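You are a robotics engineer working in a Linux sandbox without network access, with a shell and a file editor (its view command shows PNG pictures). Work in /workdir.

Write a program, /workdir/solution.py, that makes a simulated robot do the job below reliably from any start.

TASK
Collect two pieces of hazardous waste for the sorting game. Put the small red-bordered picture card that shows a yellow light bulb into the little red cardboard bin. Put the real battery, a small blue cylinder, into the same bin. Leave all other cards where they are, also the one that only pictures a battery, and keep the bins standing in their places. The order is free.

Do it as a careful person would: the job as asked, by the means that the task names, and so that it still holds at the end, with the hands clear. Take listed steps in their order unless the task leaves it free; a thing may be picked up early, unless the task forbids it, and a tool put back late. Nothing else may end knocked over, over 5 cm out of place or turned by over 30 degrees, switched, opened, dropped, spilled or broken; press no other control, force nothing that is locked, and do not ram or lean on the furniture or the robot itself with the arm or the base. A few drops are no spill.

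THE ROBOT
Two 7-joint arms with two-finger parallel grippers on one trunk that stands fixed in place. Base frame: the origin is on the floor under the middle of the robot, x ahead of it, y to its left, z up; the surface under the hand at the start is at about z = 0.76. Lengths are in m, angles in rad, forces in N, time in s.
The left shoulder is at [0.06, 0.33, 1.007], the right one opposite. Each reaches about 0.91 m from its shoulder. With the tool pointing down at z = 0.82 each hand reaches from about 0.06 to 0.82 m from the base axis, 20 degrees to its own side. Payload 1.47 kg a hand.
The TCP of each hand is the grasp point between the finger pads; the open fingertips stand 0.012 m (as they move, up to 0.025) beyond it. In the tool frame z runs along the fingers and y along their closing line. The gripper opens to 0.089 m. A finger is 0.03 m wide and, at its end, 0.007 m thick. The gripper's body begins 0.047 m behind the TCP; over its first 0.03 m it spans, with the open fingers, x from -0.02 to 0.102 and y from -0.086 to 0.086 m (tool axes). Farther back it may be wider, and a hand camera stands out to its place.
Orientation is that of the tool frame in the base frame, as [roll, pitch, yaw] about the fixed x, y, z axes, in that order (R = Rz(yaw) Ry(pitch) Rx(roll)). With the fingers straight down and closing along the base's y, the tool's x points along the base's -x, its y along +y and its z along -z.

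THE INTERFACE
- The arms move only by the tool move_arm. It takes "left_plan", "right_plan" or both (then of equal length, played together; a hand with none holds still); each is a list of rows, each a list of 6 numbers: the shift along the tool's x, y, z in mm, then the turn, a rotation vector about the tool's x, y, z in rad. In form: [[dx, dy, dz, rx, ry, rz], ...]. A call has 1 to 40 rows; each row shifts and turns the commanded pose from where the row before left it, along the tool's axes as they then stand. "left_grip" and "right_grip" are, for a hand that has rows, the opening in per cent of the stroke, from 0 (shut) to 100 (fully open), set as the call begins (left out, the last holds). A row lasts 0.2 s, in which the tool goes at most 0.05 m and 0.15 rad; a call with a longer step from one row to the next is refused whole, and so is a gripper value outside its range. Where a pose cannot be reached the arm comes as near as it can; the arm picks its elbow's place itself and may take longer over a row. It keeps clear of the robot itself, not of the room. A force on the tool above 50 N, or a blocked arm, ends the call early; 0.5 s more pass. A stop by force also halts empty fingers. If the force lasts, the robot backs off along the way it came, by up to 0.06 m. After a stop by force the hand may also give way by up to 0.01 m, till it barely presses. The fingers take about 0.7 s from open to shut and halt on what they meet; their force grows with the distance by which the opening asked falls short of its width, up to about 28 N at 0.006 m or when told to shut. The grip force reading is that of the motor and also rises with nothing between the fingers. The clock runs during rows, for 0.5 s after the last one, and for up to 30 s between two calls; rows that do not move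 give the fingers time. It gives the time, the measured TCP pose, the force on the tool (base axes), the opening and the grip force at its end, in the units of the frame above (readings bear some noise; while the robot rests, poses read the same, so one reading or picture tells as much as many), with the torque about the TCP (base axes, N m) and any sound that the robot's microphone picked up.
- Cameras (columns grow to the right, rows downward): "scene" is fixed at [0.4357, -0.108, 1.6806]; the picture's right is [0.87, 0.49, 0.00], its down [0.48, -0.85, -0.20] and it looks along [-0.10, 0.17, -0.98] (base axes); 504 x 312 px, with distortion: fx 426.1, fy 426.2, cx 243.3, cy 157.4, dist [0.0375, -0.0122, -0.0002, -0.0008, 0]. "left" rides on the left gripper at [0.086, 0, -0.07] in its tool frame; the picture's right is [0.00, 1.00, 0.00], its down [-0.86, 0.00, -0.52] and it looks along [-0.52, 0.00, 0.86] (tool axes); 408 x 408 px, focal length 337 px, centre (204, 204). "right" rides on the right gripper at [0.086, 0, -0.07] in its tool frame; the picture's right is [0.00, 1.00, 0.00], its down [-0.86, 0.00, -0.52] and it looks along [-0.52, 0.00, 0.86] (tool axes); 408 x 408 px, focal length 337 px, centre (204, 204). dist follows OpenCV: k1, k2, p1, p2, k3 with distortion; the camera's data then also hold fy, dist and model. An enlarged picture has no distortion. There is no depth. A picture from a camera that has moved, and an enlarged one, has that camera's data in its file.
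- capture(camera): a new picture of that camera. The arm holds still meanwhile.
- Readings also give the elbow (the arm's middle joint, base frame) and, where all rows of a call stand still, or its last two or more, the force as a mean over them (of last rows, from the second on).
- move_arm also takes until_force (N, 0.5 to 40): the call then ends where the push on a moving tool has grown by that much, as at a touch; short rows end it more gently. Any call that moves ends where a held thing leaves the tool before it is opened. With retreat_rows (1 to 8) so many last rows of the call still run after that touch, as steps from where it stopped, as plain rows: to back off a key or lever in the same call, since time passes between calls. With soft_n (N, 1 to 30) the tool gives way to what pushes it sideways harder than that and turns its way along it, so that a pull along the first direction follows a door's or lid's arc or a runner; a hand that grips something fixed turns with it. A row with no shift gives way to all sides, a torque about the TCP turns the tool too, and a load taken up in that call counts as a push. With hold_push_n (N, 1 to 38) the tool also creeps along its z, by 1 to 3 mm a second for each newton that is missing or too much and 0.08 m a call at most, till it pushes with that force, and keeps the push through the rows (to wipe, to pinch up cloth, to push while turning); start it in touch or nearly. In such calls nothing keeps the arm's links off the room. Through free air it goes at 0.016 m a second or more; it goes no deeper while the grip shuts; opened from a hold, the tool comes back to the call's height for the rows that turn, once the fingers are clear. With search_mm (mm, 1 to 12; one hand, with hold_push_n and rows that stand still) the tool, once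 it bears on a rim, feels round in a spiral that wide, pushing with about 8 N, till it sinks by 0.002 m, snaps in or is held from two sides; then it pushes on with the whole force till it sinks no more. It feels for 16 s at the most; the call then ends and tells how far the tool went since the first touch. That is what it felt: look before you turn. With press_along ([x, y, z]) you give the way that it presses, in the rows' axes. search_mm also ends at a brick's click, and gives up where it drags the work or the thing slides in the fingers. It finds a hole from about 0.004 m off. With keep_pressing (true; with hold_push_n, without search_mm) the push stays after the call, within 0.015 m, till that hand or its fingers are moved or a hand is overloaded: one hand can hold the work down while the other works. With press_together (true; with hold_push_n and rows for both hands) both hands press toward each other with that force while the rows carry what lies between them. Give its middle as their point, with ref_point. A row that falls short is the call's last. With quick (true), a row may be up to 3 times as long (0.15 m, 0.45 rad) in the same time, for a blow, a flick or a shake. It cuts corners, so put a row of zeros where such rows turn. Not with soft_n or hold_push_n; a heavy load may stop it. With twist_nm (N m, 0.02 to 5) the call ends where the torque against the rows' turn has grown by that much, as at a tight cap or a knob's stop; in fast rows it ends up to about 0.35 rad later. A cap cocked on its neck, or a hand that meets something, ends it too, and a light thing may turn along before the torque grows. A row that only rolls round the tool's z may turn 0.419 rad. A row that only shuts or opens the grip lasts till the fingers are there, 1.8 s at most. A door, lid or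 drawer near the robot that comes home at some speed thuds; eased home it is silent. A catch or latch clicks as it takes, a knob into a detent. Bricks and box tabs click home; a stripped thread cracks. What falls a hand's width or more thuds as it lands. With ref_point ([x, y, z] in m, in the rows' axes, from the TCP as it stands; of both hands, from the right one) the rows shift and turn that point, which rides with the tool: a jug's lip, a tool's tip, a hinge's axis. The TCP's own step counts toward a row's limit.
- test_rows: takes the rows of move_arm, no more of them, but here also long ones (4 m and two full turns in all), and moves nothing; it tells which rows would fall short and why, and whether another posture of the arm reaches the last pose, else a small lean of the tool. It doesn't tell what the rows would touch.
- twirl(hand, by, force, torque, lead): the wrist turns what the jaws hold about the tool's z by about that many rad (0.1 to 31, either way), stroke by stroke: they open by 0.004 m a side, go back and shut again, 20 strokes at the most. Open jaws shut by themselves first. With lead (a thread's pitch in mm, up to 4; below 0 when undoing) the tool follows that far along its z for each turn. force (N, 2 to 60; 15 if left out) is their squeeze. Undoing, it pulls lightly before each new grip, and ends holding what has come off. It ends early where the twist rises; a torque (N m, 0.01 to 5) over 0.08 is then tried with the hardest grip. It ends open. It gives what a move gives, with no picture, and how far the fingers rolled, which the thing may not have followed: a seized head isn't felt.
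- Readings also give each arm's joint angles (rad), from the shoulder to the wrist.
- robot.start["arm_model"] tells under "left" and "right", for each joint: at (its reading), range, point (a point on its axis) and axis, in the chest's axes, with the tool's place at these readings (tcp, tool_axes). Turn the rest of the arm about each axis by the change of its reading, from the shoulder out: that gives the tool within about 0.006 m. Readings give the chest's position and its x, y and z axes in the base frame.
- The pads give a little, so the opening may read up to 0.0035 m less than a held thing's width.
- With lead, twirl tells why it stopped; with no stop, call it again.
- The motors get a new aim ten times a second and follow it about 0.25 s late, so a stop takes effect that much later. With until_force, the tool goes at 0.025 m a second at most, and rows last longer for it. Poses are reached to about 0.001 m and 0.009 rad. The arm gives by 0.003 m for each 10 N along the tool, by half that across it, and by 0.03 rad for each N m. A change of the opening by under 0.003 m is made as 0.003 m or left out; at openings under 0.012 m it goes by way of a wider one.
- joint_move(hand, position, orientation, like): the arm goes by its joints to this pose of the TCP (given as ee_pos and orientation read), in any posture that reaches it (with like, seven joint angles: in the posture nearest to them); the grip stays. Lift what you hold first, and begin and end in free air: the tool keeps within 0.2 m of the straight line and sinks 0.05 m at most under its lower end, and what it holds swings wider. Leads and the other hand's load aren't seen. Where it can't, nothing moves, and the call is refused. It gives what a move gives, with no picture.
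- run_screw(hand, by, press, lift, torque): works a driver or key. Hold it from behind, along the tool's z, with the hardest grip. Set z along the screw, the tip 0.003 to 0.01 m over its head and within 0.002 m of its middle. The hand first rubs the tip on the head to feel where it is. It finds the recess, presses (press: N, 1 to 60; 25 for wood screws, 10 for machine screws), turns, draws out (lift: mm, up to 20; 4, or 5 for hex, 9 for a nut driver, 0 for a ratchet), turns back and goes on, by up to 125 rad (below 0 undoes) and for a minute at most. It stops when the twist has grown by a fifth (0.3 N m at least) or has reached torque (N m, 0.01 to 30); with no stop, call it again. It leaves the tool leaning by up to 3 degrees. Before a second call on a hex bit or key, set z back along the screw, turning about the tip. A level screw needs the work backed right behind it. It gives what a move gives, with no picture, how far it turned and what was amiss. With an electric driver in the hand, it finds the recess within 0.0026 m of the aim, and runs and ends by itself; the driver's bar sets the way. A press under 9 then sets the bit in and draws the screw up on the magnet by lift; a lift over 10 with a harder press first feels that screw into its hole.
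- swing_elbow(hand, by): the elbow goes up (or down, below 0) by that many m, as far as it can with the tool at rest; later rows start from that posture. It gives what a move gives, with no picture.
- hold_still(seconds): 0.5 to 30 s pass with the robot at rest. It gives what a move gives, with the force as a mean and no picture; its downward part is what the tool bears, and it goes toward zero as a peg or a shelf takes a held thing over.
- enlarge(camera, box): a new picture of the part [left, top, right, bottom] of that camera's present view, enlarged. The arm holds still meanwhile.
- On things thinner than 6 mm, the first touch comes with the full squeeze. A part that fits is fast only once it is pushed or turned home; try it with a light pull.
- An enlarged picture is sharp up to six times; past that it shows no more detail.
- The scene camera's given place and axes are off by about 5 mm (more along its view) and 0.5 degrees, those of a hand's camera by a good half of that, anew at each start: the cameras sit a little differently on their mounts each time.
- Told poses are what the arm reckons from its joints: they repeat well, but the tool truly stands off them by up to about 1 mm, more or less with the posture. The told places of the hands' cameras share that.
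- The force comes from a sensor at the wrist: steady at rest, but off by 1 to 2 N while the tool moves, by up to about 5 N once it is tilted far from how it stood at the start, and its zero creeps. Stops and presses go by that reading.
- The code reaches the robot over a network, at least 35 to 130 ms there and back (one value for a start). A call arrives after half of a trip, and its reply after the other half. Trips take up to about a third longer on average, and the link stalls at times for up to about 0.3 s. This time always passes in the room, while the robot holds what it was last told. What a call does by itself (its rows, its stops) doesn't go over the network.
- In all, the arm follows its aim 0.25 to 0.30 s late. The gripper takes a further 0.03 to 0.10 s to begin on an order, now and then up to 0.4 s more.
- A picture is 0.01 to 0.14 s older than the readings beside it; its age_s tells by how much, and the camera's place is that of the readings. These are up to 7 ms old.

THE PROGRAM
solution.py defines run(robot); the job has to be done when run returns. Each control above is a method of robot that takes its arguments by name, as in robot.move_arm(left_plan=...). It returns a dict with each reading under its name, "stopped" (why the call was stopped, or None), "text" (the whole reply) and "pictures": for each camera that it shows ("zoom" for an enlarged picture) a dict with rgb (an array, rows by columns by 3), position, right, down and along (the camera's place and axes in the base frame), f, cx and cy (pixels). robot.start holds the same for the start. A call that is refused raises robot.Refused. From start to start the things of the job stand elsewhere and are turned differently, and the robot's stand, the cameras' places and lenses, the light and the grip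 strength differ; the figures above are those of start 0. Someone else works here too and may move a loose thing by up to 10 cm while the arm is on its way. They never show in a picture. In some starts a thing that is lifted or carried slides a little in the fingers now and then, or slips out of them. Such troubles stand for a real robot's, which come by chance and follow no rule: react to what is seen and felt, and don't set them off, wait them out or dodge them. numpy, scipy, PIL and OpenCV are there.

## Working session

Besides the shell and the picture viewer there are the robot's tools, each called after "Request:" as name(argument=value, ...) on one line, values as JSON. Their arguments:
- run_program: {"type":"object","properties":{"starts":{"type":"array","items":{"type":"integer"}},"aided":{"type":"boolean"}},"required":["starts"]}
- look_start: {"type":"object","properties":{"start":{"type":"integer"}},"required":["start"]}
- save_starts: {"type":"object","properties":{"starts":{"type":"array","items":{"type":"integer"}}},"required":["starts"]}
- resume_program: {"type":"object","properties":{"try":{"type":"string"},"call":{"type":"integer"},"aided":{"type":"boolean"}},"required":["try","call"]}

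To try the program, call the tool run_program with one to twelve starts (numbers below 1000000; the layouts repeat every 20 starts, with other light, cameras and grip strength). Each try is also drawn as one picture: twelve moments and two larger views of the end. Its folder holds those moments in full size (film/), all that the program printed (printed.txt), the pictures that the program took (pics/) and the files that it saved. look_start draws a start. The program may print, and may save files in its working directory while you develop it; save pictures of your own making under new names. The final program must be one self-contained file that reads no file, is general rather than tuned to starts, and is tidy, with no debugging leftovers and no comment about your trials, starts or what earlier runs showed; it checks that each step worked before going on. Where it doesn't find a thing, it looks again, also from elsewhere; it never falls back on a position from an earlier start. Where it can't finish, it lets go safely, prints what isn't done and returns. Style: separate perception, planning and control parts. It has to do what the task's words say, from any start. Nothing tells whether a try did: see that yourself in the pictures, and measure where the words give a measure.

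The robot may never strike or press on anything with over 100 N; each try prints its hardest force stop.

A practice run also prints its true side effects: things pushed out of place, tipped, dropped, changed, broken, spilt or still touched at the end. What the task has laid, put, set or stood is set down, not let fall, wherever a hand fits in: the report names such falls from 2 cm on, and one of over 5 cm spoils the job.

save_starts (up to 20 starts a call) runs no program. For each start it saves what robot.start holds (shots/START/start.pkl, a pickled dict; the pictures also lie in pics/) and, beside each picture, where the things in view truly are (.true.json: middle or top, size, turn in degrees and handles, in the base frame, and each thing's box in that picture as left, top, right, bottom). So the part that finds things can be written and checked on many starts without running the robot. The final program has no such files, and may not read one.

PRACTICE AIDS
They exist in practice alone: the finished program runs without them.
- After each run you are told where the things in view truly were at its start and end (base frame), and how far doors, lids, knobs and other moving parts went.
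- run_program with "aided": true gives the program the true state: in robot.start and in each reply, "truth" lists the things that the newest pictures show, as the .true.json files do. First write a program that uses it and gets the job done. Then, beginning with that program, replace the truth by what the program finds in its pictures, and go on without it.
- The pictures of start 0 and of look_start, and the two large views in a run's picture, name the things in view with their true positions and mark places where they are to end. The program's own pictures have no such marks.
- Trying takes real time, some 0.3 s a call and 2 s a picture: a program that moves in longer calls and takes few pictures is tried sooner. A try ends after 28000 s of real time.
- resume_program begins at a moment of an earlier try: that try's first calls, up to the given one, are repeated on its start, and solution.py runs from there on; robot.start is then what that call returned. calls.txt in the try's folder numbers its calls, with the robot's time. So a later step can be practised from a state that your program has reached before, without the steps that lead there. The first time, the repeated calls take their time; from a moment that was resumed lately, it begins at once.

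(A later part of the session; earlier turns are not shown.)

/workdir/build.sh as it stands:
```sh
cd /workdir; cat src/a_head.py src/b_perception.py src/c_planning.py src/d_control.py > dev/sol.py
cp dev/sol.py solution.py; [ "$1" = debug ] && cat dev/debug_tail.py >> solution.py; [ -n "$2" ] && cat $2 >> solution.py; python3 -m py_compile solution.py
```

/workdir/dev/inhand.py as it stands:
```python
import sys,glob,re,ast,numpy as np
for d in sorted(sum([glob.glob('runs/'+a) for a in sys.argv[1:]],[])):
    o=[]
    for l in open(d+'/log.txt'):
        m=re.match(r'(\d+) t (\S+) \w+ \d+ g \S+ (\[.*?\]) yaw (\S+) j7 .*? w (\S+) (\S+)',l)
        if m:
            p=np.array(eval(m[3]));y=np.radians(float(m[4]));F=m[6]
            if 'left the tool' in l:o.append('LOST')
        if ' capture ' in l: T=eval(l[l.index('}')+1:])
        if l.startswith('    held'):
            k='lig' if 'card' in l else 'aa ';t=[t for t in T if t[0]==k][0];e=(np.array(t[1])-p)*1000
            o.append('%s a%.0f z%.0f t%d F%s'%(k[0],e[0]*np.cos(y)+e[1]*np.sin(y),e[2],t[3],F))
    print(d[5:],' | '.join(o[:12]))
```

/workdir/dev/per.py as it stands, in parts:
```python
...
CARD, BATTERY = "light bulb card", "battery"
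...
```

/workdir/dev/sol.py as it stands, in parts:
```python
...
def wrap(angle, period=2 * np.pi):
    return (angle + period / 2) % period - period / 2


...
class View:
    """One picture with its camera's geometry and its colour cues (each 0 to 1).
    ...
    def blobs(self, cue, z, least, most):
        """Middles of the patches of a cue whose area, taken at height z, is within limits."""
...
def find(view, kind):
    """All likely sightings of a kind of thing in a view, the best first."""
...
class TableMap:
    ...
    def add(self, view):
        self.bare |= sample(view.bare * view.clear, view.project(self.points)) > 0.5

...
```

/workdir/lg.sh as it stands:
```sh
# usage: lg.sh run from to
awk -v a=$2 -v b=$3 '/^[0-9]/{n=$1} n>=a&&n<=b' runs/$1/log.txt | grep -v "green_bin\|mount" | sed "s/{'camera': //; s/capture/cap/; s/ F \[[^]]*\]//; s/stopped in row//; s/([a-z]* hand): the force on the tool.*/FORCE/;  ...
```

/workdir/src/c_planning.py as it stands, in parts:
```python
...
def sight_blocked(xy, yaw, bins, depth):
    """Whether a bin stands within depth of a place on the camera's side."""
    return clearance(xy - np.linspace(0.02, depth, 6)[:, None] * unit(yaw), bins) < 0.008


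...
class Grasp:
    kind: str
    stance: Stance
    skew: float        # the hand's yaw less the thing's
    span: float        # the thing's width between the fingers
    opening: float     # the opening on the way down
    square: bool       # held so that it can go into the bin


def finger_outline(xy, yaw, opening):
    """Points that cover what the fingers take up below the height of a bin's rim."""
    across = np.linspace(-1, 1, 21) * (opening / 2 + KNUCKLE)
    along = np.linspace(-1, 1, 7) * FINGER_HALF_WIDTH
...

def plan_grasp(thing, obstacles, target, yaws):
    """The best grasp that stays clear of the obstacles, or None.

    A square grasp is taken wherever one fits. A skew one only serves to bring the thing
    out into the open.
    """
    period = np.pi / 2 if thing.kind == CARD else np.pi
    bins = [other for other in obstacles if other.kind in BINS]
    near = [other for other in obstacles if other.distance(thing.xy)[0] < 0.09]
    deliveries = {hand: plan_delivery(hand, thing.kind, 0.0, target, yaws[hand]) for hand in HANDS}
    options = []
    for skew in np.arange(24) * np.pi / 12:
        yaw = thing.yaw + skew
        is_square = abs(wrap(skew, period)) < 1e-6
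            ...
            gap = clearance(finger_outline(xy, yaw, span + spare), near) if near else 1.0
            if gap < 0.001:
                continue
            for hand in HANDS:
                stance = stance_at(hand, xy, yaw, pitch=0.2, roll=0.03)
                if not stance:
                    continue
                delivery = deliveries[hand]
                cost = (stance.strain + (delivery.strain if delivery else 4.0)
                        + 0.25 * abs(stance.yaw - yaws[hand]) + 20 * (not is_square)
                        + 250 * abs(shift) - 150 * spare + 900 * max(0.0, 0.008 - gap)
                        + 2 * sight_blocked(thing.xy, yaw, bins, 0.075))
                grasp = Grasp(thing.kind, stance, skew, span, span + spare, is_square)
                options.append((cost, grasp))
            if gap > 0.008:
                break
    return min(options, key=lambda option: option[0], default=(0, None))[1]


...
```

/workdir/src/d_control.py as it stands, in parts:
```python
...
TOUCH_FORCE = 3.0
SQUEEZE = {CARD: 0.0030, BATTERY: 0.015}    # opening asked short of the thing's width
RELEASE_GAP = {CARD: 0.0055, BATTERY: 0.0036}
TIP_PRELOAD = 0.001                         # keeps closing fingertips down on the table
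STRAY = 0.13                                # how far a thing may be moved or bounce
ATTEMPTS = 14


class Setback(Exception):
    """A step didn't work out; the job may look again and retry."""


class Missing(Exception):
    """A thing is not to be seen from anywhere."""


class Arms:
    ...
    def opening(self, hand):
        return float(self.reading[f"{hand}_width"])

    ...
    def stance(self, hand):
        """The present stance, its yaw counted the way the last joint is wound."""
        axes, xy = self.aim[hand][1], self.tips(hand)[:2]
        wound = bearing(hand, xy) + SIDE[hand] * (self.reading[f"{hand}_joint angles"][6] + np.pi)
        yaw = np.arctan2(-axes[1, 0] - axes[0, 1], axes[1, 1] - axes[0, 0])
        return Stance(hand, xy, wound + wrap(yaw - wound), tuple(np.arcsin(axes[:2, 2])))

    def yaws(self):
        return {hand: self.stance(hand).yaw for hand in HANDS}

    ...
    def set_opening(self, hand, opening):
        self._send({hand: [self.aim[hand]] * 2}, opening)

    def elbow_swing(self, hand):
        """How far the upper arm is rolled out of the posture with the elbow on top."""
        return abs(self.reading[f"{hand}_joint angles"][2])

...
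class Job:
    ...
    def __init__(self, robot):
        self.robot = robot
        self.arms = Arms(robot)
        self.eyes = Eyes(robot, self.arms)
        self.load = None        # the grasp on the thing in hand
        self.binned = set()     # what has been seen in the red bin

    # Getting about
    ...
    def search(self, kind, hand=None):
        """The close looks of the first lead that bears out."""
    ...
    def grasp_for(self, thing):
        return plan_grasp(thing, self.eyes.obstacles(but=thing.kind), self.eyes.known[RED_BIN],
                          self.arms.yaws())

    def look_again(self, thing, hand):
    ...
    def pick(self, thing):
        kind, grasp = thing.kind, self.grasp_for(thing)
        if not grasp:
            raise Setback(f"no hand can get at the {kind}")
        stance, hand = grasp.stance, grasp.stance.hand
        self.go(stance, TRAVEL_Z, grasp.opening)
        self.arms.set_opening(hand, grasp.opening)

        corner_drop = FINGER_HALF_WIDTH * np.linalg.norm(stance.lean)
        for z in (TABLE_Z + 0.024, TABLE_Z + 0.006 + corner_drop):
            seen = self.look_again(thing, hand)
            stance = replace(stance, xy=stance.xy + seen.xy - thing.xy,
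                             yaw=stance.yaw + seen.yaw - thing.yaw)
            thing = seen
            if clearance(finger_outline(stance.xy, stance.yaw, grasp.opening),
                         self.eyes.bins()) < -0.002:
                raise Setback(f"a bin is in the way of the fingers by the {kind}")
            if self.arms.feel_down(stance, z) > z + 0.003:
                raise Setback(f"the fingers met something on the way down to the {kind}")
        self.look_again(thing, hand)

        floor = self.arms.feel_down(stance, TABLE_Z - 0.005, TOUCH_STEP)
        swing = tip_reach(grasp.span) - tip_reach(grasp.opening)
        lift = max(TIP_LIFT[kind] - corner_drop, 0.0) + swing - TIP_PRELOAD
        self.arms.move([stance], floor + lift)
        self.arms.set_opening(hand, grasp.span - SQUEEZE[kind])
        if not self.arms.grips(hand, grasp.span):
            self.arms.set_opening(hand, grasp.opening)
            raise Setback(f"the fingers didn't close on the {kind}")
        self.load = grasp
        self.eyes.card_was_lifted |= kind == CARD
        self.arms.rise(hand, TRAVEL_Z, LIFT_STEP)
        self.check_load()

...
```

Request:
run_program(starts=[20,22,23,24,25,26,27,28,29,30,31,32], aided=true)

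```text
start 20: the program ran to its end; ended at 88 s after 58 calls; force stops 0; side effects: none; picture: runs/014_start20/film.png
truly, at the start (base frame, m): light bulb card middle [0.54, -0.072, 0.761], turned -46.0 degrees; red hazardous waste bin middle [0.423, -0.085, 0.785], turned 150.0 degrees; aa battery middle [0.54, 0.181, 0.767], turned -20.0 degrees; green recycling bin middle [0.599, 0.101, 0.785], turned -90.0 degrees; battery card middle [0.739, 0.192, 0.762], turned -91.0 degrees
truly, at the end (base frame, m): light bulb card middle [0.424, -0.085, 0.763], turned -30.0 degrees; red hazardous waste bin middle [0.423, -0.085, 0.785], turned 150.0 degrees; aa battery middle [0.432, -0.074, 0.772], turned 60.0 degrees
The light bulb card is in the red bin.
The battery is in the red bin.

start 22: the program ran to its end; ended at 96 s after 58 calls; force stops 0; side effects: none; picture: runs/014_start22/film.png
truly, at the start (base frame, m): light bulb card middle [0.61, -0.169, 0.761], turned -13.0 degrees; red hazardous waste bin middle [0.518, -0.101, 0.785], turned -76.0 degrees; aa battery middle [0.587, 0.454, 0.767], turned 16.0 degrees; green recycling bin middle [0.599, 0.101, 0.785], turned -90.0 degrees
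truly, at the end (base frame, m): red hazardous waste bin middle [0.518, -0.102, 0.785], turned -76.0 degrees; aa battery middle [0.505, -0.103, 0.772], turned 14.0 degrees
The light bulb card is in the red bin.
The battery is in the red bin.

start 23: the program ran to its end; ended at 89 s after 57 calls; force stops 0; side effects: none; picture: runs/014_start23/film.png
truly, at the start (base frame, m): light bulb card middle [0.521, -0.334, 0.761], turned 147.0 degrees; red hazardous waste bin middle [0.51, 0.108, 0.785], turned 87.0 degrees; aa battery middle [0.662, 0.173, 0.767], turned -32.0 degrees; green recycling bin middle [0.649, 0.1, 0.785], turned -90.0 degrees
truly, at the end (base frame, m): light bulb card middle [0.509, 0.107, 0.763], turned 87.0 degrees; red hazardous waste bin middle [0.51, 0.109, 0.785], turned 86.0 degrees; aa battery middle [0.523, 0.107, 0.772], turned -4.0 degrees
The light bulb card is in the red bin.
The battery is in the red bin.

start 24: the program ran to its end; ended at 186 s after 134 calls; force stops 0; side effects: none; picture: runs/014_start24/film.png
truly, at the start (base frame, m): light bulb card middle [0.536, -0.129, 0.761], turned 114.0 degrees; red hazardous waste bin middle [0.721, -0.159, 0.785], turned -108.0 degrees; aa battery middle [0.557, 0.158, 0.767], turned 119.0 degrees; green recycling bin middle [0.699, 0.101, 0.785], turned -90.0 degrees
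truly, at the end (base frame, m): light bulb card middle [0.72, -0.154, 0.763], turned 72.0 degrees; red hazardous waste bin middle [0.72, -0.16, 0.785], turned -108.0 degrees; aa battery middle [0.705, -0.156, 0.772], turned 162.0 degrees
Setback: a move ended early (stopped in row 8 (right hand): the held thing left the tool; the commanded pose is now the measured one)
Setback: a move ended early (stopped in row 4 (right hand): the held thing left the tool; the commanded pose is now the measured one)
Setback: a move ended early (stopped in row 7 (right hand): the held thing left the tool; the commanded pose is now the measured one)
Setback: a move ended early (stopped in row 7 (right hand): the held thing left the tool; the commanded pose is now the measured one)
The light bulb card is in the red bin.
The battery is in the red bin.

start 25: the program ran to its end; ended at 123 s after 75 calls; force stops 0; side effects: none; picture: runs/014_start25/film.png
truly, at the start (base frame, m): light bulb card middle [0.523, -0.167, 0.761], turned -79.0 degrees; red hazardous waste bin middle [0.652, -0.307, 0.785], turned 56.0 degrees; aa battery middle [0.448, 0.057, 0.767], turned 125.0 degrees; green recycling bin middle [0.649, 0.051, 0.785], turned -90.0 degrees; apple core card middle [0.8, -0.45, 0.762], turned -82.0 degrees
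truly, at the end (base frame, m): light bulb card middle [0.594, -0.321, 0.763], turned -125.0 degrees; red hazardous waste bin middle [0.594, -0.32, 0.785], turned 55.0 degrees; aa battery middle [0.604, -0.327, 0.772], turned 145.0 degrees
Setback: a move ended early (stopped in row 6 (right hand): the held thing left the tool; the commanded pose is now the measured one)
The light bulb card is in the red bin.
The battery is in the red bin.

start 26: the program ran to its end; ended at 108 s after 71 calls; force stops 0; side effects: none; picture: runs/014_start26/film.png
truly, at the start (base frame, m): light bulb card middle [0.605, -0.102, 0.761], turned 159.0 degrees; red hazardous waste bin middle [0.509, 0.009, 0.785], turned -73.0 degrees; aa battery middle [0.498, 0.36, 0.767], turned 160.0 degrees
truly, at the end (base frame, m): light bulb card middle [0.506, 0.012, 0.763], turned 107.0 degrees; red hazardous waste bin middle [0.509, 0.009, 0.785], turned -73.0 degrees; aa battery middle [0.496, 0.008, 0.772], turned -163.0 degrees
Setback: a move ended early (stopped in row 5 (right hand): the held thing left the tool; the commanded pose is now the measured one)
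The light bulb card is in the red bin.
The battery is in the red bin.

start 27: the program ran to its end; ended at 156 s after 104 calls; force stops 0; side effects: none; picture: runs/014_start27/film.png
truly, at the start (base frame, m): light bulb card middle [0.624, -0.418, 0.761], turned -8.0 degrees; red hazardous waste bin middle [0.615, -0.219, 0.785], turned 47.0 degrees; aa battery middle [0.58, 0.181, 0.767], turned 14.0 degrees; green recycling bin middle [0.699, 0.1, 0.785], turned -90.0 degrees
truly, at the end (base frame, m): light bulb card middle [0.616, -0.221, 0.763], turned -43.0 degrees; red hazardous waste bin middle [0.615, -0.219, 0.785], turned 47.0 degrees; aa battery middle [0.623, -0.23, 0.772], turned -43.0 degrees
Setback: a move ended early (stopped in row 15 (right hand): the held thing left the tool; the commanded pose is now the measured one)
Setback: the battery slipped out
The light bulb card is in the red bin.
The battery is in the red bin.

start 28: the program ran to its end; ended at 102 s after 64 calls; force stops 0; side effects: none; picture: runs/014_start28/film.png
truly, at the start (base frame, m): light bulb card middle [0.652, -0.14, 0.761], turned 169.0 degrees; red hazardous waste bin middle [0.558, -0.093, 0.785], turned -53.0 degrees; aa battery middle [0.577, 0.162, 0.767], turned 37.0 degrees; green recycling bin middle [0.699, 0.1, 0.785], turned -90.0 degrees
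truly, at the end (base frame, m): light bulb card middle [0.555, -0.093, 0.763], turned 127.0 degrees; red hazardous waste bin middle [0.558, -0.093, 0.785], turned -53.0 degrees; aa battery middle [0.544, -0.102, 0.772], turned 37.0 degrees
Setback: the battery has moved
The light bulb card is in the red bin.
The battery is in the red bin.

start 29: the program ran to its end; ended at 92 s after 57 calls; force stops 0; side effects: none; picture: runs/014_start29/film.png
truly, at the start (base frame, m): light bulb card middle [0.468, -0.423, 0.761], turned 73.0 degrees; red hazardous waste bin middle [0.474, -0.08, 0.785], turned 34.0 degrees; aa battery middle [0.533, 0.288, 0.767], turned 136.0 degrees; green recycling bin middle [0.649, 0.05, 0.785], turned -90.0 degrees
truly, at the end (base frame, m): light bulb card middle [0.472, -0.082, 0.763], turned 33.0 degrees; red hazardous waste bin middle [0.473, -0.08, 0.785], turned 34.0 degrees; aa battery middle [0.481, -0.092, 0.772], turned 124.0 degrees
The light bulb card is in the red bin.
The battery is in the red bin.

start 30: the program ran to its end; ended at 92 s after 62 calls; force stops 0; side effects: none; picture: runs/014_start30/film.png
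truly, at the start (base frame, m): light bulb card middle [0.529, 0.0, 0.761], turned 9.0 degrees; red hazardous waste bin middle [0.556, -0.157, 0.785], turned 146.0 degrees; aa battery middle [0.451, 0.186, 0.767], turned 168.0 degrees; green recycling bin middle [0.649, 0.15, 0.785], turned -90.0 degrees
truly, at the end (base frame, m): light bulb card middle [0.558, -0.156, 0.763], turned -33.0 degrees; red hazardous waste bin middle [0.556, -0.157, 0.785], turned 146.0 degrees; aa battery middle [0.564, -0.145, 0.772], turned 56.0 degrees
Setback: the light bulb card has moved
The light bulb card is in the red bin.
The battery is in the red bin.

start 31: the program ran to its end; ended at 110 s after 66 calls; force stops 0; side effects: none; picture: runs/014_start31/film.png
truly, at the start (base frame, m): light bulb card middle [0.616, -0.331, 0.761], turned 38.0 degrees; red hazardous waste bin middle [0.576, -0.087, 0.785], turned 43.0 degrees; aa battery middle [0.55, 0.425, 0.767], turned 132.0 degrees; green recycling bin middle [0.599, 0.1, 0.785], turned -90.0 degrees; teddy card middle [0.738, 0.161, 0.762], turned -92.0 degrees; battery card middle [0.739, 0.192, 0.762], turned -91.0 degrees; banana peel card middle [0.745, -0.125, 0.762], turned -59.0 degrees; tomato card middle [0.772, 0.158, 0.762], turned -105.0 degrees; cracked cup card middle [0.775, -0.195, 0.762], turned -89.0 degrees
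truly, at the end (base frame, m): light bulb card middle [0.576, -0.088, 0.763], turned -47.0 degrees; red hazardous waste bin middle [0.576, -0.087, 0.785], turned 43.0 degrees; aa battery middle [0.586, -0.097, 0.772], turned 133.0 degrees
truly, parts that move: ink pad lid turns from 0 (shut) to 178 (open) degrees: 178 at the start, 178 to 178 on the way, 178 at the end
Setback: the battery has moved
The light bulb card is in the red bin.
The battery is in the red bin.

start 32: the program ran to its end; ended at 105 s after 65 calls; force stops 0; side effects: none; picture: runs/014_start32/film.png
truly, at the start (base frame, m): light bulb card middle [0.459, -0.217, 0.761], turned 86.0 degrees; red hazardous waste bin middle [0.507, 0.012, 0.785], turned 154.0 degrees; aa battery middle [0.566, 0.36, 0.767], turned -143.0 degrees; green recycling bin middle [0.649, 0.05, 0.785], turned -90.0 degrees
truly, at the end (base frame, m): light bulb card middle [0.51, 0.011, 0.763], turned 155.0 degrees; red hazardous waste bin middle [0.508, 0.011, 0.785], turned 155.0 degrees; aa battery middle [0.514, 0.021, 0.772], turned 65.0 degrees
Setback: the battery has moved
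The light bulb card is in the red bin.
The battery is in the red bin.
```

```bash
cd /workdir && python3 dev/inhand.py '014*' '008*'; for d in runs/014* runs/013* runs/012*; do echo $d $(grep -B1 -A1 "left the tool" $d/log.txt | grep "left the" | sed 's/.* w \([0-9.]*\) .*/\1/'); done
```

```text
008_start1 l a1 z-24 t0 F4.2 | l a2 z-24 t1 F4.3 | a a-5 z-19 t1 F28.0 | a a-6 z-20 t1 F27.1
008_start10 l a1 z-24 t0 F3.5 | l a1 z-24 t0 F3.8 | a a1 z-20 t0 F28.1 | a a-0 z-20 t0 F27.4 | a a1 z-20 t0 F28.1
008_start11 l a1 z-23 t0 F3.3 | l a0 z-24 t0 F2.7 | a a-5 z-20 t2 F27.0 | a a-4 z-19 t39 F27.1 | a a-5 z-19 t40 F27.1 | a a-3 z-20 t39 F27.4 | a a-3 z-20 t39 F27.3
008_start12 l a0 z-24 t0 F3.5 | l a1 z-23 t0 F3.4 | a a2 z-19 t1 F26.1 | a a1 z-19 t1 F26.1
008_start13 l a0 z-23 t0 F2.7 | l a1 z-24 t0 F3.2 | a a2 z-20 t1 F27.6 | a a-3 z-20 t39 F28.2 | a a-3 z-19 t39 F27.7
008_start2 l a5 z-24 t0 F3.9 | l a6 z-24 t1 F4.2 | a a2 z-19 t0 F27.8 | a a4 z-20 t39 F27.6 | a a-3 z-19 t39 F27.9 | a a-2 z-20 t39 F27.8 | a a-4 z-20 t39 F28.0 | a a-4 z-20 t38 F27.9 | a a-3 z-19 t39 F28.2 | a a-2 z-20 t39 F28.1
008_start4 LOST | l a0 z-23 t0 F2.5 | l a0 z-24 t0 F3.1 | LOST | a a-2 z-20 t0 F28.4 | a a-3 z-20 t1 F27.8 | a a-3 z-20 t1 F27.9
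008_start5 l a2 z-24 t0 F3.1 | LOST | l a1 z-24 t0 F3.1 | LOST | l a-0 z-25 t0 F3.3 | l a-0 z-24 t0 F3.9 | a a1 z-20 t0 F23.4 | a a2 z-20 t0 F23.0 | a a1 z-20 t0 F22.9 | a a1 z-21 t0 F23.0 | a a2 z-20 t0 F22.5 | a a0 z-20 t0 F23.3
008_start6 l a1 z-23 t0 F3.4 | LOST | l a1 z-24 t0 F3.6 | l a2 z-24 t0 F3.2 | a a1 z-18 t2 F28.4 | a a1 z-20 t2 F27.5 | a a1 z-20 t2 F28.1
008_start7 LOST | l a1 z-23 t0 F3.0 | LOST | l a1 z-23 t0 F3.7 | LOST
008_start8 LOST | l a1 z-24 t0 F4.1 | LOST | a a-3 z-20 t0 F20.0 | a a-3 z-20 t1 F19.9
008_start9 l a1 z-24 t0 F5.3 | l a0 z-24 t1 F4.3 | a a-4 z-19 t0 F24.8 | a a-3 z-19 t0 F24.9 | a a-4 z-20 t49 F25.3 | a a-4 z-20 t49 F25.4 | a a-3 z-20 t12 F25.1 | a a-3 z-21 t13 F25.4 | a a-4 z-20 t12 F25.1 | a a-4 z-21 t13 F25.0 | a a-3 z-20 t13 F25.1 | a a-3 z-20 t13 F25.0
014_start20 l a0 z-23 t0 F12.3 | l a-1 z-24 t1 F12.5 | a a0 z-20 t0 F20.4 | a a1 z-20 t1 F20.8
014_start22 l a-1 z-24 t0 F13.3 | l a-2 z-24 t1 F13.5 | a a1 z-20 t1 F23.2 | a a1 z-20 t1 F22.9
014_start23 l a0 z-23 t0 F11.9 | l a0 z-23 t0 F11.9 | a a-2 z-20 t0 F24.1 | a a-2 z-19 t0 F23.8
014_start24 l a-0 z-24 t0 F13.7 | LOST | l a4 z-24 t180 F13.5 | LOST | LOST | LOST | l a-4 z-24 t0 F13.7 | l a-4 z-23 t0 F14.0 | a a-2 z-20 t0 F24.2 | a a-2 z-21 t1 F23.3
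014_start25 l a1 z-24 t0 F12.3 | LOST | l a1 z-24 t0 F12.5 | l a1 z-24 t1 F12.0 | a a0 z-20 t0 F28.0 | a a-0 z-20 t0 F28.2
014_start26 LOST | l a-1 z-24 t0 F12.1 | l a-3 z-23 t1 F12.9 | a a0 z-20 t1 F27.8 | a a1 z-20 t1 F27.4
014_start27 l a-0 z-24 t0 F17.0 | l a-1 z-24 t0 F16.3 | a a-4 z-20 t1 F28.4 | LOST | a a1 z-20 t26 F27.6 | a a1 z-20 t26 F28.2
014_start28 l a1 z-23 t0 F11.0 | l a1 z-24 t1 F11.2 | a a-1 z-20 t100 F23.1 | a a0 z-20 t100 F22.9
014_start29 l a-0 z-23 t0 F13.2 | l a0 z-23 t0 F13.1 | a a-2 z-20 t1 F22.3 | a a-2 z-20 t1 F21.7
014_start30 l a-1 z-23 t0 F16.4 | l a-1 z-24 t0 F16.8 | a a0 z-19 t1 F28.4 | a a0 z-19 t0 F28.3
014_start31 l a-1 z-25 t0 F16.1 | l a-2 z-25 t0 F16.1 | a a-1 z-20 t125 F28.1 | a a-2 z-20 t128 F28.2
014_start32 l a-0 z-23 t0 F11.1 | l a0 z-23 t0 F10.8 | a a-1 z-19 t151 F23.3 | a a-1 z-19 t151 F22.8
runs/014_start20
runs/014_start22
runs/014_start23
runs/014_start24 0.0235 0.0231 0.0235 0.0235
runs/014_start25 0.0248
runs/014_start26 0.0243
runs/014_start27 0.0
runs/014_start28
runs/014_start29
runs/014_start30
runs/014_start31
runs/014_start32
runs/013_start14
runs/013_start15
runs/013_start23
runs/013_start25
runs/013_start26
runs/013_start3
runs/013_start5
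runs/013_start6
runs/012_start14 0.0257
runs/012_start15 0.0267
runs/012_start16
runs/012_start17
runs/012_start19
runs/012_start21
runs/012_start3 0.0256 0.0256 0.0256
runs/012_start4
runs/012_start5 0.0268
runs/012_start6 0.0257 0.0265 0.0
runs/012_start7 0.0
runs/012_start8
```

```bash
cd /workdir && python3 - <<'E'
p='src/d_control.py'; s=open(p).read()
def rep(a,b):
    global s
    assert s.count(a)==1,(s.count(a),a)
    s=s.replace(a,b)
old=s[s.index("SQUEEZE = "):s.index("class Setback")]
rep(old,'''TIP_PRELOAD = 0.001          # keeps closing fingertips down on the table
STRAY = 0.13                 # how far a thing may be moved, or bounce after a slip
ATTEMPTS = 14

# Openings asked short of a thing's width, stage by stage. A card could buckle, so its grip
# is tightened only for as long as its width gives by no more than GIVE.
SQUEEZES = {CARD: (0.0015, 0.005, 0.012), BATTERY: (0.015,)}
GIVE = 0.0008
RELEASE_GAP = {CARD: 0.0055, BATTERY: 0.0036}


''')
rep('''    def elbow_swing(self''','''    def squeeze(self, hand, span, stages):
        """Close on a thing in stages; go back by one if the thing gives."""
        self.set_opening(hand, span - stages[0])
        width = self.opening(hand)
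        for lighter, firmer in zip(stages, stages[1:]):
            self.set_opening(hand, span - firmer)
            if self.opening(hand) < width - GIVE:
                self.set_opening(hand, span - lighter)
                return

    def elbow_swing(self''')
rep("self.arms.set_opening(hand, grasp.span - SQUEEZE[kind])","self.arms.squeeze(hand, grasp.span, SQUEEZES[kind])")
rep('''        self.binned = set()     # what has been seen in the red bin
''','''        self.misses = []        # grasps that came to nothing
        self.binned = set()     # what has been seen in the red bin
''')
rep("                          self.arms.yaws())\n","                          self.arms.yaws(), self.misses)\n")
rep('''                raise Setback(f"the fingers met''','''                self.misses.append(grasp)
                raise Setback(f"the fingers met''')
rep('''            self.arms.set_opening(hand, grasp.opening)
            raise Setback(f"the fingers didn't''','''            self.misses.append(grasp)
            self.arms.set_opening(hand, grasp.opening)
            raise Setback(f"the fingers didn't''')
open(p,'w').write(s)
p='src/c_planning.py'; s=open(p).read()
rep('''held so that it can go into the bin
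''','''held so that it can go into the bin

    def resembles(self, other):
        return (np.linalg.norm(self.stance.xy - other.stance.xy) < 0.02
                and abs(wrap(self.stance.yaw - other.stance.yaw, np.pi)) < 0.3)
''')
rep("target, yaws):","target, yaws, misses):")
rep('''    A square grasp is taken wherever one fits. A skew one only serves to bring the thing
    out into the open.
''','''    A square grasp is taken wherever one fits. A skew one only serves to bring the thing
    out into the open. Grasps like those that missed before rank lower.
''')
rep('''                cost = (stance.strain + (delivery''','''                grasp = Grasp(thing.kind, stance, skew, span, span + spare, is_square)
                cost = (stance.strain + (delivery''')
rep('''                        + 2 * sight_blocked(thing.xy, yaw, bins, 0.075))
                grasp = Grasp(thing.kind, stance, skew, span, span + spare, is_square)
''','''                        + 2 * sight_blocked(thing.xy, yaw, bins, 0.075)
                        + 6 * sum(grasp.resembles(miss) for miss in misses))
''')
open(p,'w').write(s)
E
sh build.sh debug
cat > dev/moved.py <<'E'
import sys,glob,re,numpy as np
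for d in sorted(sum([glob.glob('runs/'+a) for a in sys.argv[1:]],[])):
    first={};held=set();o=[]
    for l in open(d+'/log.txt'):
        m=re.search(r' w (\S+) (\S+) F',l)
        if m and float(m[2])>2: held.add('lig' if float(m[1])>.02 else 'aa ')
        if ' capture ' in l:
            for t in eval(l[l.index('}')+1:]):
                p=np.array(t[1][:2]); first.setdefault(t[0],p)
                if t[0] not in held and np.linalg.norm(p-first[t[0]])>.012:
                    r=lambda p:np.hypot(p[0]-.06,abs(p[1])-.33)
                    o.append('%s call %s %s->%s r %.2f->%.2f'%(t[0],l.split()[0],first[t[0]],p,r(first[t[0]]),r(p))); first[t[0]]=p
    if o: print(d[5:],o)
E
python3 dev/moved.py '00[78]*' '01[1-4]*'
```

```text
008_start1 ['lig call 11 [ 0.603 -0.38 ]->[ 0.521 -0.336] r 0.55->0.46']
008_start10 ['lig call 11 [0.529 0.   ]->[0.482 0.077] r 0.57->0.49']
008_start12 ['lig call 12 [ 0.459 -0.217]->[ 0.512 -0.205] r 0.41->0.47', 'lig call 15 [ 0.512 -0.205]->[ 0.549 -0.198] r 0.47->0.51']
008_start4 ['lig call 11 [ 0.536 -0.129]->[ 0.51  -0.214] r 0.52->0.46']
008_start5 ['lig call 11 [ 0.523 -0.167]->[ 0.527 -0.068] r 0.49->0.54']
008_start8 ['red call 17 [ 0.558 -0.093]->[ 0.545 -0.16 ] r 0.55->0.51']
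011_start2 ['aa  call 36 [0.587 0.454]->[0.629 0.544] r 0.54->0.61']
011_start9 ['lig call 13 [ 0.468 -0.423]->[ 0.518 -0.386] r 0.42->0.46']
012_start17 ['lig call 12 [ 0.624 -0.292]->[ 0.568 -0.258] r 0.57->0.51']
012_start21 ['lig call 12 [ 0.603 -0.38 ]->[ 0.577 -0.297] r 0.55->0.52']
012_start4 ['lig call 13 [ 0.536 -0.129]->[ 0.543 -0.077] r 0.52->0.55']
012_start8 ['aa  call 37 [0.577 0.162]->[0.54  0.093] r 0.54->0.54']
013_start14 ['lig call 13 [ 0.713 -0.125]->[ 0.657 -0.185] r 0.68->0.61']
013_start15 ['lig call 13 [ 0.504 -0.171]->[ 0.565 -0.131] r 0.47->0.54']
013_start5 ['lig call 12 [ 0.523 -0.167]->[ 0.486 -0.217] r 0.49->0.44']
013_start6 ['lig call 13 [ 0.605 -0.102]->[ 0.564 -0.136] r 0.59->0.54']
014_start25 ['red call 23 [ 0.652 -0.307]->[ 0.594 -0.319] r 0.59->0.53']
014_start28 ['aa  call 36 [0.577 0.162]->[0.533 0.228] r 0.54->0.48']
014_start30 ['lig call 13 [0.529 0.   ]->[0.625 0.015] r 0.57->0.65']
014_start31 ['aa  call 37 [0.55  0.425]->[0.58  0.493] r 0.50->0.54']
014_start32 ['aa  call 37 [0.566 0.36 ]->[0.523 0.397] r 0.51->0.47']
```

Request:
run_program(starts=[24,44,64,84,34,54,74,94,36,56,27,47], aided=true)

```text
start 24: the program ran to its end; ended at 79 s after 56 calls; force stops 0; side effects: none; picture: runs/015_start24/film.png
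truly, at the start (base frame, m): light bulb card middle [0.536, -0.129, 0.761], turned 114.0 degrees; red hazardous waste bin middle [0.721, -0.159, 0.785], turned -108.0 degrees; aa battery middle [0.557, 0.158, 0.767], turned 119.0 degrees; green recycling bin middle [0.699, 0.101, 0.785], turned -90.0 degrees
truly, at the end (base frame, m): light bulb card middle [0.721, -0.155, 0.763], turned 72.0 degrees; red hazardous waste bin middle [0.721, -0.158, 0.785], turned -108.0 degrees; aa battery middle [0.708, -0.153, 0.772], turned 162.0 degrees
The light bulb card is in the red bin.
The battery is in the red bin.

start 44: the program ran to its end; ended at 83 s after 56 calls; force stops 0; side effects: none; picture: runs/015_start44/film.png
truly, at the start (base frame, m): light bulb card middle [0.536, -0.129, 0.761], turned 114.0 degrees; red hazardous waste bin middle [0.721, -0.159, 0.785], turned -108.0 degrees; aa battery middle [0.557, 0.158, 0.767], turned 119.0 degrees
truly, at the end (base frame, m): light bulb card middle [0.719, -0.156, 0.763], turned 72.0 degrees; red hazardous waste bin middle [0.72, -0.159, 0.785], turned -108.0 degrees; aa battery middle [0.708, -0.152, 0.772], turned 163.0 degrees
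The light bulb card is in the red bin.
The battery is in the red bin.

start 64: the program ran to its end; ended at 84 s after 56 calls; force stops 0; side effects: none; picture: runs/015_start64/film.png
truly, at the start (base frame, m): light bulb card middle [0.536, -0.129, 0.761], turned 114.0 degrees; red hazardous waste bin middle [0.721, -0.159, 0.785], turned -108.0 degrees; aa battery middle [0.557, 0.158, 0.767], turned 119.0 degrees; green recycling bin middle [0.699, 0.1, 0.785], turned -90.0 degrees
truly, at the end (base frame, m): light bulb card middle [0.72, -0.157, 0.763], turned 72.0 degrees; red hazardous waste bin middle [0.721, -0.159, 0.785], turned -108.0 degrees; aa battery middle [0.708, -0.155, 0.772], turned 163.0 degrees
The light bulb card is in the red bin.
The battery is in the red bin.

start 84: the program ran to its end; ended at 110 s after 75 calls; force stops 0; side effects: none; picture: runs/015_start84/film.png
truly, at the start (base frame, m): light bulb card middle [0.536, -0.129, 0.761], turned 114.0 degrees; red hazardous waste bin middle [0.721, -0.159, 0.785], turned -108.0 degrees; aa battery middle [0.557, 0.158, 0.767], turned 119.0 degrees; green recycling bin middle [0.699, 0.1, 0.785], turned -90.0 degrees
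truly, at the end (base frame, m): light bulb card middle [0.72, -0.158, 0.763], turned 71.0 degrees; red hazardous waste bin middle [0.72, -0.16, 0.785], turned -108.0 degrees; aa battery middle [0.708, -0.153, 0.772], turned 161.0 degrees
Setback: a move ended early (stopped in row 11 (right hand): the held thing left the tool; the commanded pose is now the measured one)
The light bulb card is in the red bin.
The battery is in the red bin.

start 34: the program ran to its end; ended at 104 s after 62 calls; force stops 0; side effects: none; picture: runs/015_start34/film.png
truly, at the start (base frame, m): light bulb card middle [0.713, -0.125, 0.761], turned -149.0 degrees; red hazardous waste bin middle [0.605, -0.084, 0.785], turned -122.0 degrees; aa battery middle [0.501, 0.45, 0.767], turned 148.0 degrees
truly, at the end (base frame, m): light bulb card middle [0.605, -0.083, 0.763], turned 147.0 degrees; red hazardous waste bin middle [0.605, -0.084, 0.785], turned -122.0 degrees; aa battery middle [0.593, -0.078, 0.772], turned 147.0 degrees
The light bulb card is in the red bin.
The battery is in the red bin.

start 54: the program ran to its end; ended at 94 s after 62 calls; force stops 0; side effects: none; picture: runs/015_start54/film.png
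truly, at the start (base frame, m): light bulb card middle [0.713, -0.125, 0.761], turned -149.0 degrees; red hazardous waste bin middle [0.605, -0.084, 0.785], turned -122.0 degrees; aa battery middle [0.501, 0.45, 0.767], turned 148.0 degrees; green recycling bin middle [0.649, 0.1, 0.785], turned -90.0 degrees; banana peel card middle [0.795, -0.125, 0.762], turned -59.0 degrees
truly, at the end (base frame, m): light bulb card middle [0.605, -0.081, 0.763], turned 147.0 degrees; red hazardous waste bin middle [0.605, -0.084, 0.785], turned -122.0 degrees; aa battery middle [0.596, -0.074, 0.772], turned 147.0 degrees
The light bulb card is in the red bin.
The battery is in the red bin.

start 74: the program ran to its end; ended at 98 s after 68 calls; force stops 0; side effects: none; picture: runs/015_start74/film.png
truly, at the start (base frame, m): light bulb card middle [0.713, -0.125, 0.761], turned -149.0 degrees; red hazardous waste bin middle [0.605, -0.084, 0.785], turned -122.0 degrees; aa battery middle [0.501, 0.45, 0.767], turned 148.0 degrees; green recycling bin middle [0.649, 0.1, 0.785], turned -90.0 degrees
truly, at the end (base frame, m): light bulb card middle [0.605, -0.082, 0.763], turned 148.0 degrees; red hazardous waste bin middle [0.604, -0.084, 0.785], turned -122.0 degrees; aa battery middle [0.594, -0.077, 0.772], turned 147.0 degrees
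Setback: the battery has moved
The light bulb card is in the red bin.
The battery is in the red bin.

start 94: the program ran to its end; ended at 168 s after 103 calls; force stops 0; side effects: none; picture: runs/015_start94/film.png
truly, at the start (base frame, m): light bulb card middle [0.713, -0.125, 0.761], turned -149.0 degrees; red hazardous waste bin middle [0.605, -0.084, 0.785], turned -122.0 degrees; aa battery middle [0.501, 0.45, 0.767], turned 148.0 degrees; green recycling bin middle [0.649, 0.1, 0.785], turned -90.0 degrees
truly, at the end (base frame, m): light bulb card middle [0.606, -0.081, 0.763], turned 147.0 degrees; red hazardous waste bin middle [0.605, -0.083, 0.785], turned -122.0 degrees; aa battery middle [0.595, -0.073, 0.772], turned 147.0 degrees
Setback: the battery has moved
Setback: a move ended early (stopped in row 11 (left hand): the held thing left the tool; the commanded pose is now the measured one)
Setback: a move ended early (stopped in row 7 (left hand): the held thing left the tool; the commanded pose is now the measured one)
The light bulb card is in the red bin.
The battery is in the red bin.

start 36: the program ran to its end; ended at 210 s after 147 calls; force stops 0; side effects: none; picture: runs/015_start36/film.png
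truly, at the start (base frame, m): light bulb card middle [0.612, -0.179, 0.761], turned 85.0 degrees; red hazardous waste bin middle [0.544, -0.06, 0.785], turned 61.0 degrees; aa battery middle [0.717, 0.319, 0.767], turned 36.0 degrees; green recycling bin middle [0.649, 0.051, 0.785], turned -90.0 degrees
truly, at the end (base frame, m): light bulb card middle [0.544, -0.062, 0.763], turned 61.0 degrees; red hazardous waste bin middle [0.544, -0.061, 0.785], turned 61.0 degrees; aa battery middle [0.555, -0.069, 0.772], turned 151.0 degrees
Setback: a move ended early (stopped in row 9 (left hand): the held thing left the tool; the commanded pose is now the measured one)
Setback: the battery has moved
Setback: the battery has moved
Setback: the battery has moved
Setback: the battery has moved
Setback: the battery has moved
Setback: a move ended early (stopped in row 5 (left hand): the held thing left the tool; the commanded pose is now the measured one)
The light bulb card is in the red bin.
The battery is in the red bin.

start 56: the program ran to its end; ended at 99 s after 61 calls; force stops 0; side effects: none; picture: runs/015_start56/film.png
truly, at the start (base frame, m): light bulb card middle [0.612, -0.179, 0.761], turned 85.0 degrees; red hazardous waste bin middle [0.544, -0.06, 0.785], turned 61.0 degrees; aa battery middle [0.717, 0.319, 0.767], turned 36.0 degrees; green recycling bin middle [0.649, 0.051, 0.785], turned -90.0 degrees
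truly, at the end (base frame, m): light bulb card middle [0.544, -0.061, 0.763], turned 61.0 degrees; red hazardous waste bin middle [0.544, -0.06, 0.785], turned 61.0 degrees; aa battery middle [0.553, -0.068, 0.772], turned 151.0 degrees
The light bulb card is in the red bin.
The battery is in the red bin.

start 27: the program ran to its end; ended at 111 s after 71 calls; force stops 0; side effects: none; picture: runs/015_start27/film.png
truly, at the start (base frame, m): light bulb card middle [0.624, -0.418, 0.761], turned -8.0 degrees; red hazardous waste bin middle [0.615, -0.219, 0.785], turned 47.0 degrees; aa battery middle [0.58, 0.181, 0.767], turned 14.0 degrees; green recycling bin middle [0.699, 0.1, 0.785], turned -90.0 degrees
truly, at the end (base frame, m): light bulb card middle [0.614, -0.221, 0.763], turned -43.0 degrees; red hazardous waste bin middle [0.615, -0.219, 0.785], turned 47.0 degrees; aa battery middle [0.624, -0.229, 0.772], turned -43.0 degrees
Setback: a move ended early (stopped in row 5 (right hand): the held thing left the tool; the commanded pose is now the measured one)
The light bulb card is in the red bin.
The battery is in the red bin.

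start 47: the program ran to its end; ended at 88 s after 57 calls; force stops 0; side effects: none; picture: runs/015_start47/film.png
truly, at the start (base frame, m): light bulb card middle [0.624, -0.418, 0.761], turned -8.0 degrees; red hazardous waste bin middle [0.615, -0.219, 0.785], turned 47.0 degrees; aa battery middle [0.58, 0.181, 0.767], turned 14.0 degrees; green recycling bin middle [0.699, 0.1, 0.785], turned -90.0 degrees; teddy card middle [0.838, 0.161, 0.762], turned -92.0 degrees; battery card middle [0.839, 0.192, 0.762], turned -91.0 degrees; tomato card middle [0.872, 0.158, 0.762], turned -105.0 degrees
truly, at the end (base frame, m): light bulb card middle [0.615, -0.221, 0.763], turned -43.0 degrees; red hazardous waste bin middle [0.615, -0.219, 0.785], turned 47.0 degrees; aa battery middle [0.622, -0.23, 0.772], turned 137.0 degrees
The light bulb card is in the red bin.
The battery is in the red bin.
```

```bash
cd /workdir && python3 dev/inhand.py '015*' | grep LOST; python3 dev/moved.py '015*'; sh lg.sh 015_start36 44 125 | grep -v "see red\|see card" | sed 's/lig .* aa/aa/; s/ j7.* w / w /' | cut -c1-100
```

```text
015_start27 l a-1 z-23 t0 F27.4 | l a0 z-24 t0 F27.9 | a a-4 z-19 t0 F27.8 | LOST | a a0 z-20 t59 F27.6 | a a1 z-20 t58 F28.1
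015_start36 l a-1 z-24 t0 F27.7 | l a-0 z-24 t0 F27.2 | a a-2 z-20 t0 F28.1 | LOST | a a-1 z-20 t98 F27.6 | LOST | a a-1 z-21 t92 F28.1 | a a-1 z-21 t95 F28.3
015_start84 l a-1 z-23 t0 F26.9 | l a-1 z-25 t1 F27.4 | a a-2 z-20 t0 F28.2 | LOST | a a-1 z-20 t52 F27.6 | a a-1 z-21 t52 F28.2
015_start94 l a-0 z-23 t0 F26.7 | l a-0 z-23 t0 F27.4 | a a-1 z-20 t39 F27.9 | LOST | a a-0 z-22 t49 F28.1 | LOST | a a-2 z-21 t136 F28.2 | a a-1 z-21 t136 F28.5
015_start74 ['aa  call 38 [0.501 0.45 ]->[0.55  0.462] r 0.46->0.51']
015_start94 ['aa  call 39 [0.501 0.45 ]->[0.535 0.405] r 0.46->0.48']
44 t 75.2 left 2 g .0 .7185 .3192 .7876 yaw 35 w .014 28.0   
45 t 77.2 left 7 .7188 .3196 .8602 yaw 35 w .014 28.1   
46 cap left aa  .717 .319 .84 35.0 0
    held battery 2.0816681711721685e-17
47 t 80.0 left 12 .5983 .1517 .8596 yaw 89 w .0 22.2  9 left hand: the held thing left the tool
48 t 81.2 left 2 g 100.0 .5982 .1513 .9279 yaw 89 w .0888 .1   
49 cap left aa  .611 .186 .767 80.0 98
    see battery .6119 .1864 -100 score .68 camz .99 ERR .4 -.9 -.0
50 t 82.6 left 3 g 30.9 .6121 .1859 .8599 yaw 80 w .0276 .0   
51 t 83.6 left 2 g 30.9 .6119 .1867 .8595 yaw 80 w .0276 .1   
52 cap left aa  .611 .186 .767 80.0 98
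    see battery .6117 .1862 -100 score .72 camz .92 ERR .4 -.7 -.2
53 t 87.0 left 13 .6119 .186 .8088 yaw 80 w .0276 .0   
54 cap left aa  .611 .186 .767 80.0 98
    see battery .6119 .1865 -100 score .72 camz .87 ERR .6 -.8 .2
55 t 88.7 left 5 .6118 .1875 .791 yaw 80 w .0276 .1   
56 cap left aa  .611 .186 .767 80.0 98
57 t 90.7 left 6 .6124 .1875 .8599 yaw 80 w .0276 .0   
58 t 91.9 left 3 g 100.0 .6113 .1864 .9278 yaw 80 w .0884 .2   
59 cap left aa  .611 .186 .767 80.0 98
    see battery .6118 .1863 -99 score .70 camz .99 ERR .4 -.7 .5
60 t 93.2 left 2 g 30.9 .6116 .1859 .8608 yaw 80 w .0272 .1   
61 t 94.2 left 2 g 30.9 .6112 .1863 .8606 yaw 80 w .0272 .2   
62 cap left aa  .611 .186 .767 80.0 98
    see battery .6121 .1865 -100 score .75 camz .92 ERR .6 -1.0 .3
63 t 97.5 left 13 .6117 .1864 .8096 yaw 80 w .0272 .0   
64 cap left aa  .611 .186 .767 80.0 98
    see battery .6118 .1864 -100 score .73 camz .87 ERR .5 -.8 .0
65 t 99.3 left 5 .6111 .1861 .7912 yaw 80 w .0272 .1   
66 cap left aa  .611 .186 .767 80.0 98
67 t 101.2 left 6 .6112 .1858 .8605 yaw 80 w .0272 .0   
68 t 102.4 left 2 g 100.0 .6121 .1862 .9279 yaw 80 w .0888 .0   
69 cap left aa  .611 .186 .767 80.0 98
    see battery .6114 .1861 -100 score .69 camz .99 ERR .2 -.4 .3
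70 t 103.9 left 3 g 30.9 .6113 .1858 .8604 yaw 80 w .0276 .2   
71 t 104.9 left 2 g 30.9 .6112 .1861 .8607 yaw 80 w .0276 .0   
72 cap left aa  .611 .186 .767 80.0 98
    see battery .6117 .1863 -100 score .75 camz .92 ERR .4 -.7 .2
73 t 108.2 left 13 .6116 .1865 .8093 yaw 80 w .0276 .1   
74 cap left aa  .611 .186 .767 80.0 98
    see battery .6117 .1865 -100 score .74 camz .87 ERR .6 -.6 -.4
75 t 110.0 left 5 .6116 .186 .7915 yaw 79 w .0276 .1   
76 cap left aa  .611 .186 .767 80.0 98
77 t 111.9 left 6 .6113 .1861 .8611 yaw 79 w .0276 .1   
78 t 113.5 left 2 g 100.0 .6112 .1859 .928 yaw 80 w .0884 .0   
79 cap left aa  .611 .186 .767 80.0 98
    see battery .6121 .1862 -100 score .70 camz .99 ERR .4 -1.0 -.3
80 t 115.0 left 3 g 30.9 .612 .186 .8599 yaw 80 w .0272 .1   
81 t 116.0 left 2 g 30.9 .612 .1861 .8604 yaw 80 w .0272 .0   
82 cap left aa  .611 .186 .767 80.0 98
    see battery .6119 .1864 -99 score .72 camz .92 ERR .6 -.9 .5
83 t 119.3 left 13 .6122 .1861 .8096 yaw 80 w .0272 .2   
84 cap left aa  .611 .186 .767 80.0 98
    see battery .6119 .1863 -100 score .74 camz .87 ERR .5 -.8 .1
85 t 121.1 left 5 .6122 .1867 .7911 yaw 80 w .0272 .0   
86 cap left aa  .611 .186 .767 80.0 98
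87 t 123.0 left 6 .612 .1866 .861 yaw 80 w .0272 .1   
88 t 124.1 left 2 g 100.0 .6115 .1869 .9269 yaw 80 w .0888 .1   
89 cap left aa  .611 .186 .767 80.0 98
    see battery .6116 .1861 -101 score .70 camz .99 ERR .2 -.6 -.7
90 t 125.5 left 2 g 30.9 .6118 .1858 .8602 yaw 79 w .0281 .0   
91 t 126.5 left 2 g 30.9 .6119 .1859 .8605 yaw 79 w .0281 .0   
92 cap left aa  .611 .186 .767 80.0 98
    see battery .6117 .1865 -100 score .74 camz .92 ERR .6 -.6 .1
93 t 129.8 left 13 .6117 .1861 .8095 yaw 80 w .0276 .1   
94 cap left aa  .611 .186 .767 80.0 98
    see battery .6118 .1868 -100 score .75 camz .87 ERR .9 -.7 -.2
95 t 131.6 left 5 .6114 .1868 .7915 yaw 80 w .0281 .0   
96 cap left aa  .611 .186 .767 80.0 98
97 t 133.5 left 6 .6119 .1864 .8604 yaw 80 w .0281 .0   
98 t 134.7 left 2 g 100.0 .6121 .1865 .9283 yaw 80 w .0888 .1   
99 cap left aa  .611 .186 .767 80.0 98
    see battery .6119 .1862 -100 score .70 camz .99 ERR .4 -.8 -.1
100 t 136.1 left 3 g 30.9 .6123 .1856 .8603 yaw 80 w .0276 .1   
101 t 137.1 left 2 g 30.9 .6122 .1858 .8605 yaw 80 w .0276 .1   
102 cap left aa  .611 .186 .767 80.0 98
    see battery .6117 .1862 -100 score .72 camz .92 ERR .3 -.6 -.2
103 t 140.5 left 13 .6118 .186 .8093 yaw 80 w .0276 .1   
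104 cap left aa  .611 .186 .767 80.0 98
    see battery .6117 .1864 -101 score .74 camz .87 ERR .5 -.6 -.6
105 t 142.2 left 5 .6119 .1859 .7912 yaw 79 w .0276 .0   
106 cap left aa  .611 .186 .767 80.0 98
    see battery .6117 .1868 -100 score .69 camz .86 ERR .9 -.5 -.3
107 t 145.1 left 12 .6119 .1857 .7854 yaw 79 w .0276 .2  10 FORCE
108 t 145.9 left 1 .6113 .187 .7866 yaw 80 w .0276 .0   
109 t 147.3 left 2 g .0 .6121 .1867 .787 yaw 80 w .0144 27.6   
110 t 149.3 left 7 .6118 .1866 .8604 yaw 80 w .0144 27.6   
111 cap left aa  .611 .186 .84 80.0 98
    held battery .0010000000000000217
112 t 150.9 left 4 .5553 .106 .8609 yaw 106 w .0144 28.1   
113 t 152.5 left 7 .5555 -.0131 .8606 yaw 136 w .0 22.6  5 left hand: the held thing left the tool
114 t 156.4 left 16 .3396 .5196 1.075 yaw 92 w .0 22.4   
115 t 159.6 right 13 g 100.0 .5444 -.0627 .9261 yaw -92 w .0888 .0   
116 cap right aa  .553 .028 .767 125.0 91
    in bin battery False
117 t 163.2 right 13 g 100.0 .5433 -.0623 .9264 yaw 178 w .0888 .1   
118 cap right aa  .553 .028 .767 125.0 91
    in bin battery False
119 t 164.7 right 2 g 100.0 .5563 -.0138 .9274 yaw 178 w .0888 .1   
120 cap right aa  .553 .028 .767 125.0 91
    see battery .5527 .0279 -55 score .74 camz .99 ERR .3 .1 .4
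121 t 168.9 right 15 .3404 -.5209 1.0614 yaw -91 w .0888 .0   
122 t 172.5 left 15 g 30.9 .5533 .0272 .8605 yaw 126 w .0281 .0   
123 t 173.6 left 2 g 30.9 .5524 .0275 .8604 yaw 126 w .0281 .0   
124 cap left aa  .553 .028 .767 125.0 91
    see battery .5533 .0282 -55 score .78 camz .92 ERR .0 -.3 .1
125 t 177.1 left 13 .5537 .0286 .8098 yaw 125 w .0281 .1   
```

```bash
cd /workdir && cat > dev/full.py <<'E'
import sys,pickle,numpy as np,cv2
sys.path.insert(0,'dev')
from sol import *
ims=[]
for f in sys.argv[1:]:
    pic,op,m,T=pickle.load(open('runs/'+f+'.pkl','rb')); v=View(pic,op,m)
    ims+= [pic['rgb'],(np.dstack([v.pale,v.navy,1-v.clear])*255).astype(np.uint8)]
    print(v.blobs(v.navy,.767,1e-6,1),find(v,BATTERY))
cv2.imwrite('dev/v.png',np.hstack(ims)[...,::-1])
E
python3 dev/full.py 015_start36/v056_left 015_start36/v106_left
```

```text
[array([0.60974542, 0.20840455]), array([0.6141537 , 0.19453112])] []
[array([0.60972419, 0.20882447]), array([0.61407773, 0.1949472 ])] [Thing(kind='battery', xy=array([0.61169384, 0.18681636]), yaw=np.float64(-1.7503301334612091), score=np.float64(0.6882629990577698))]
```

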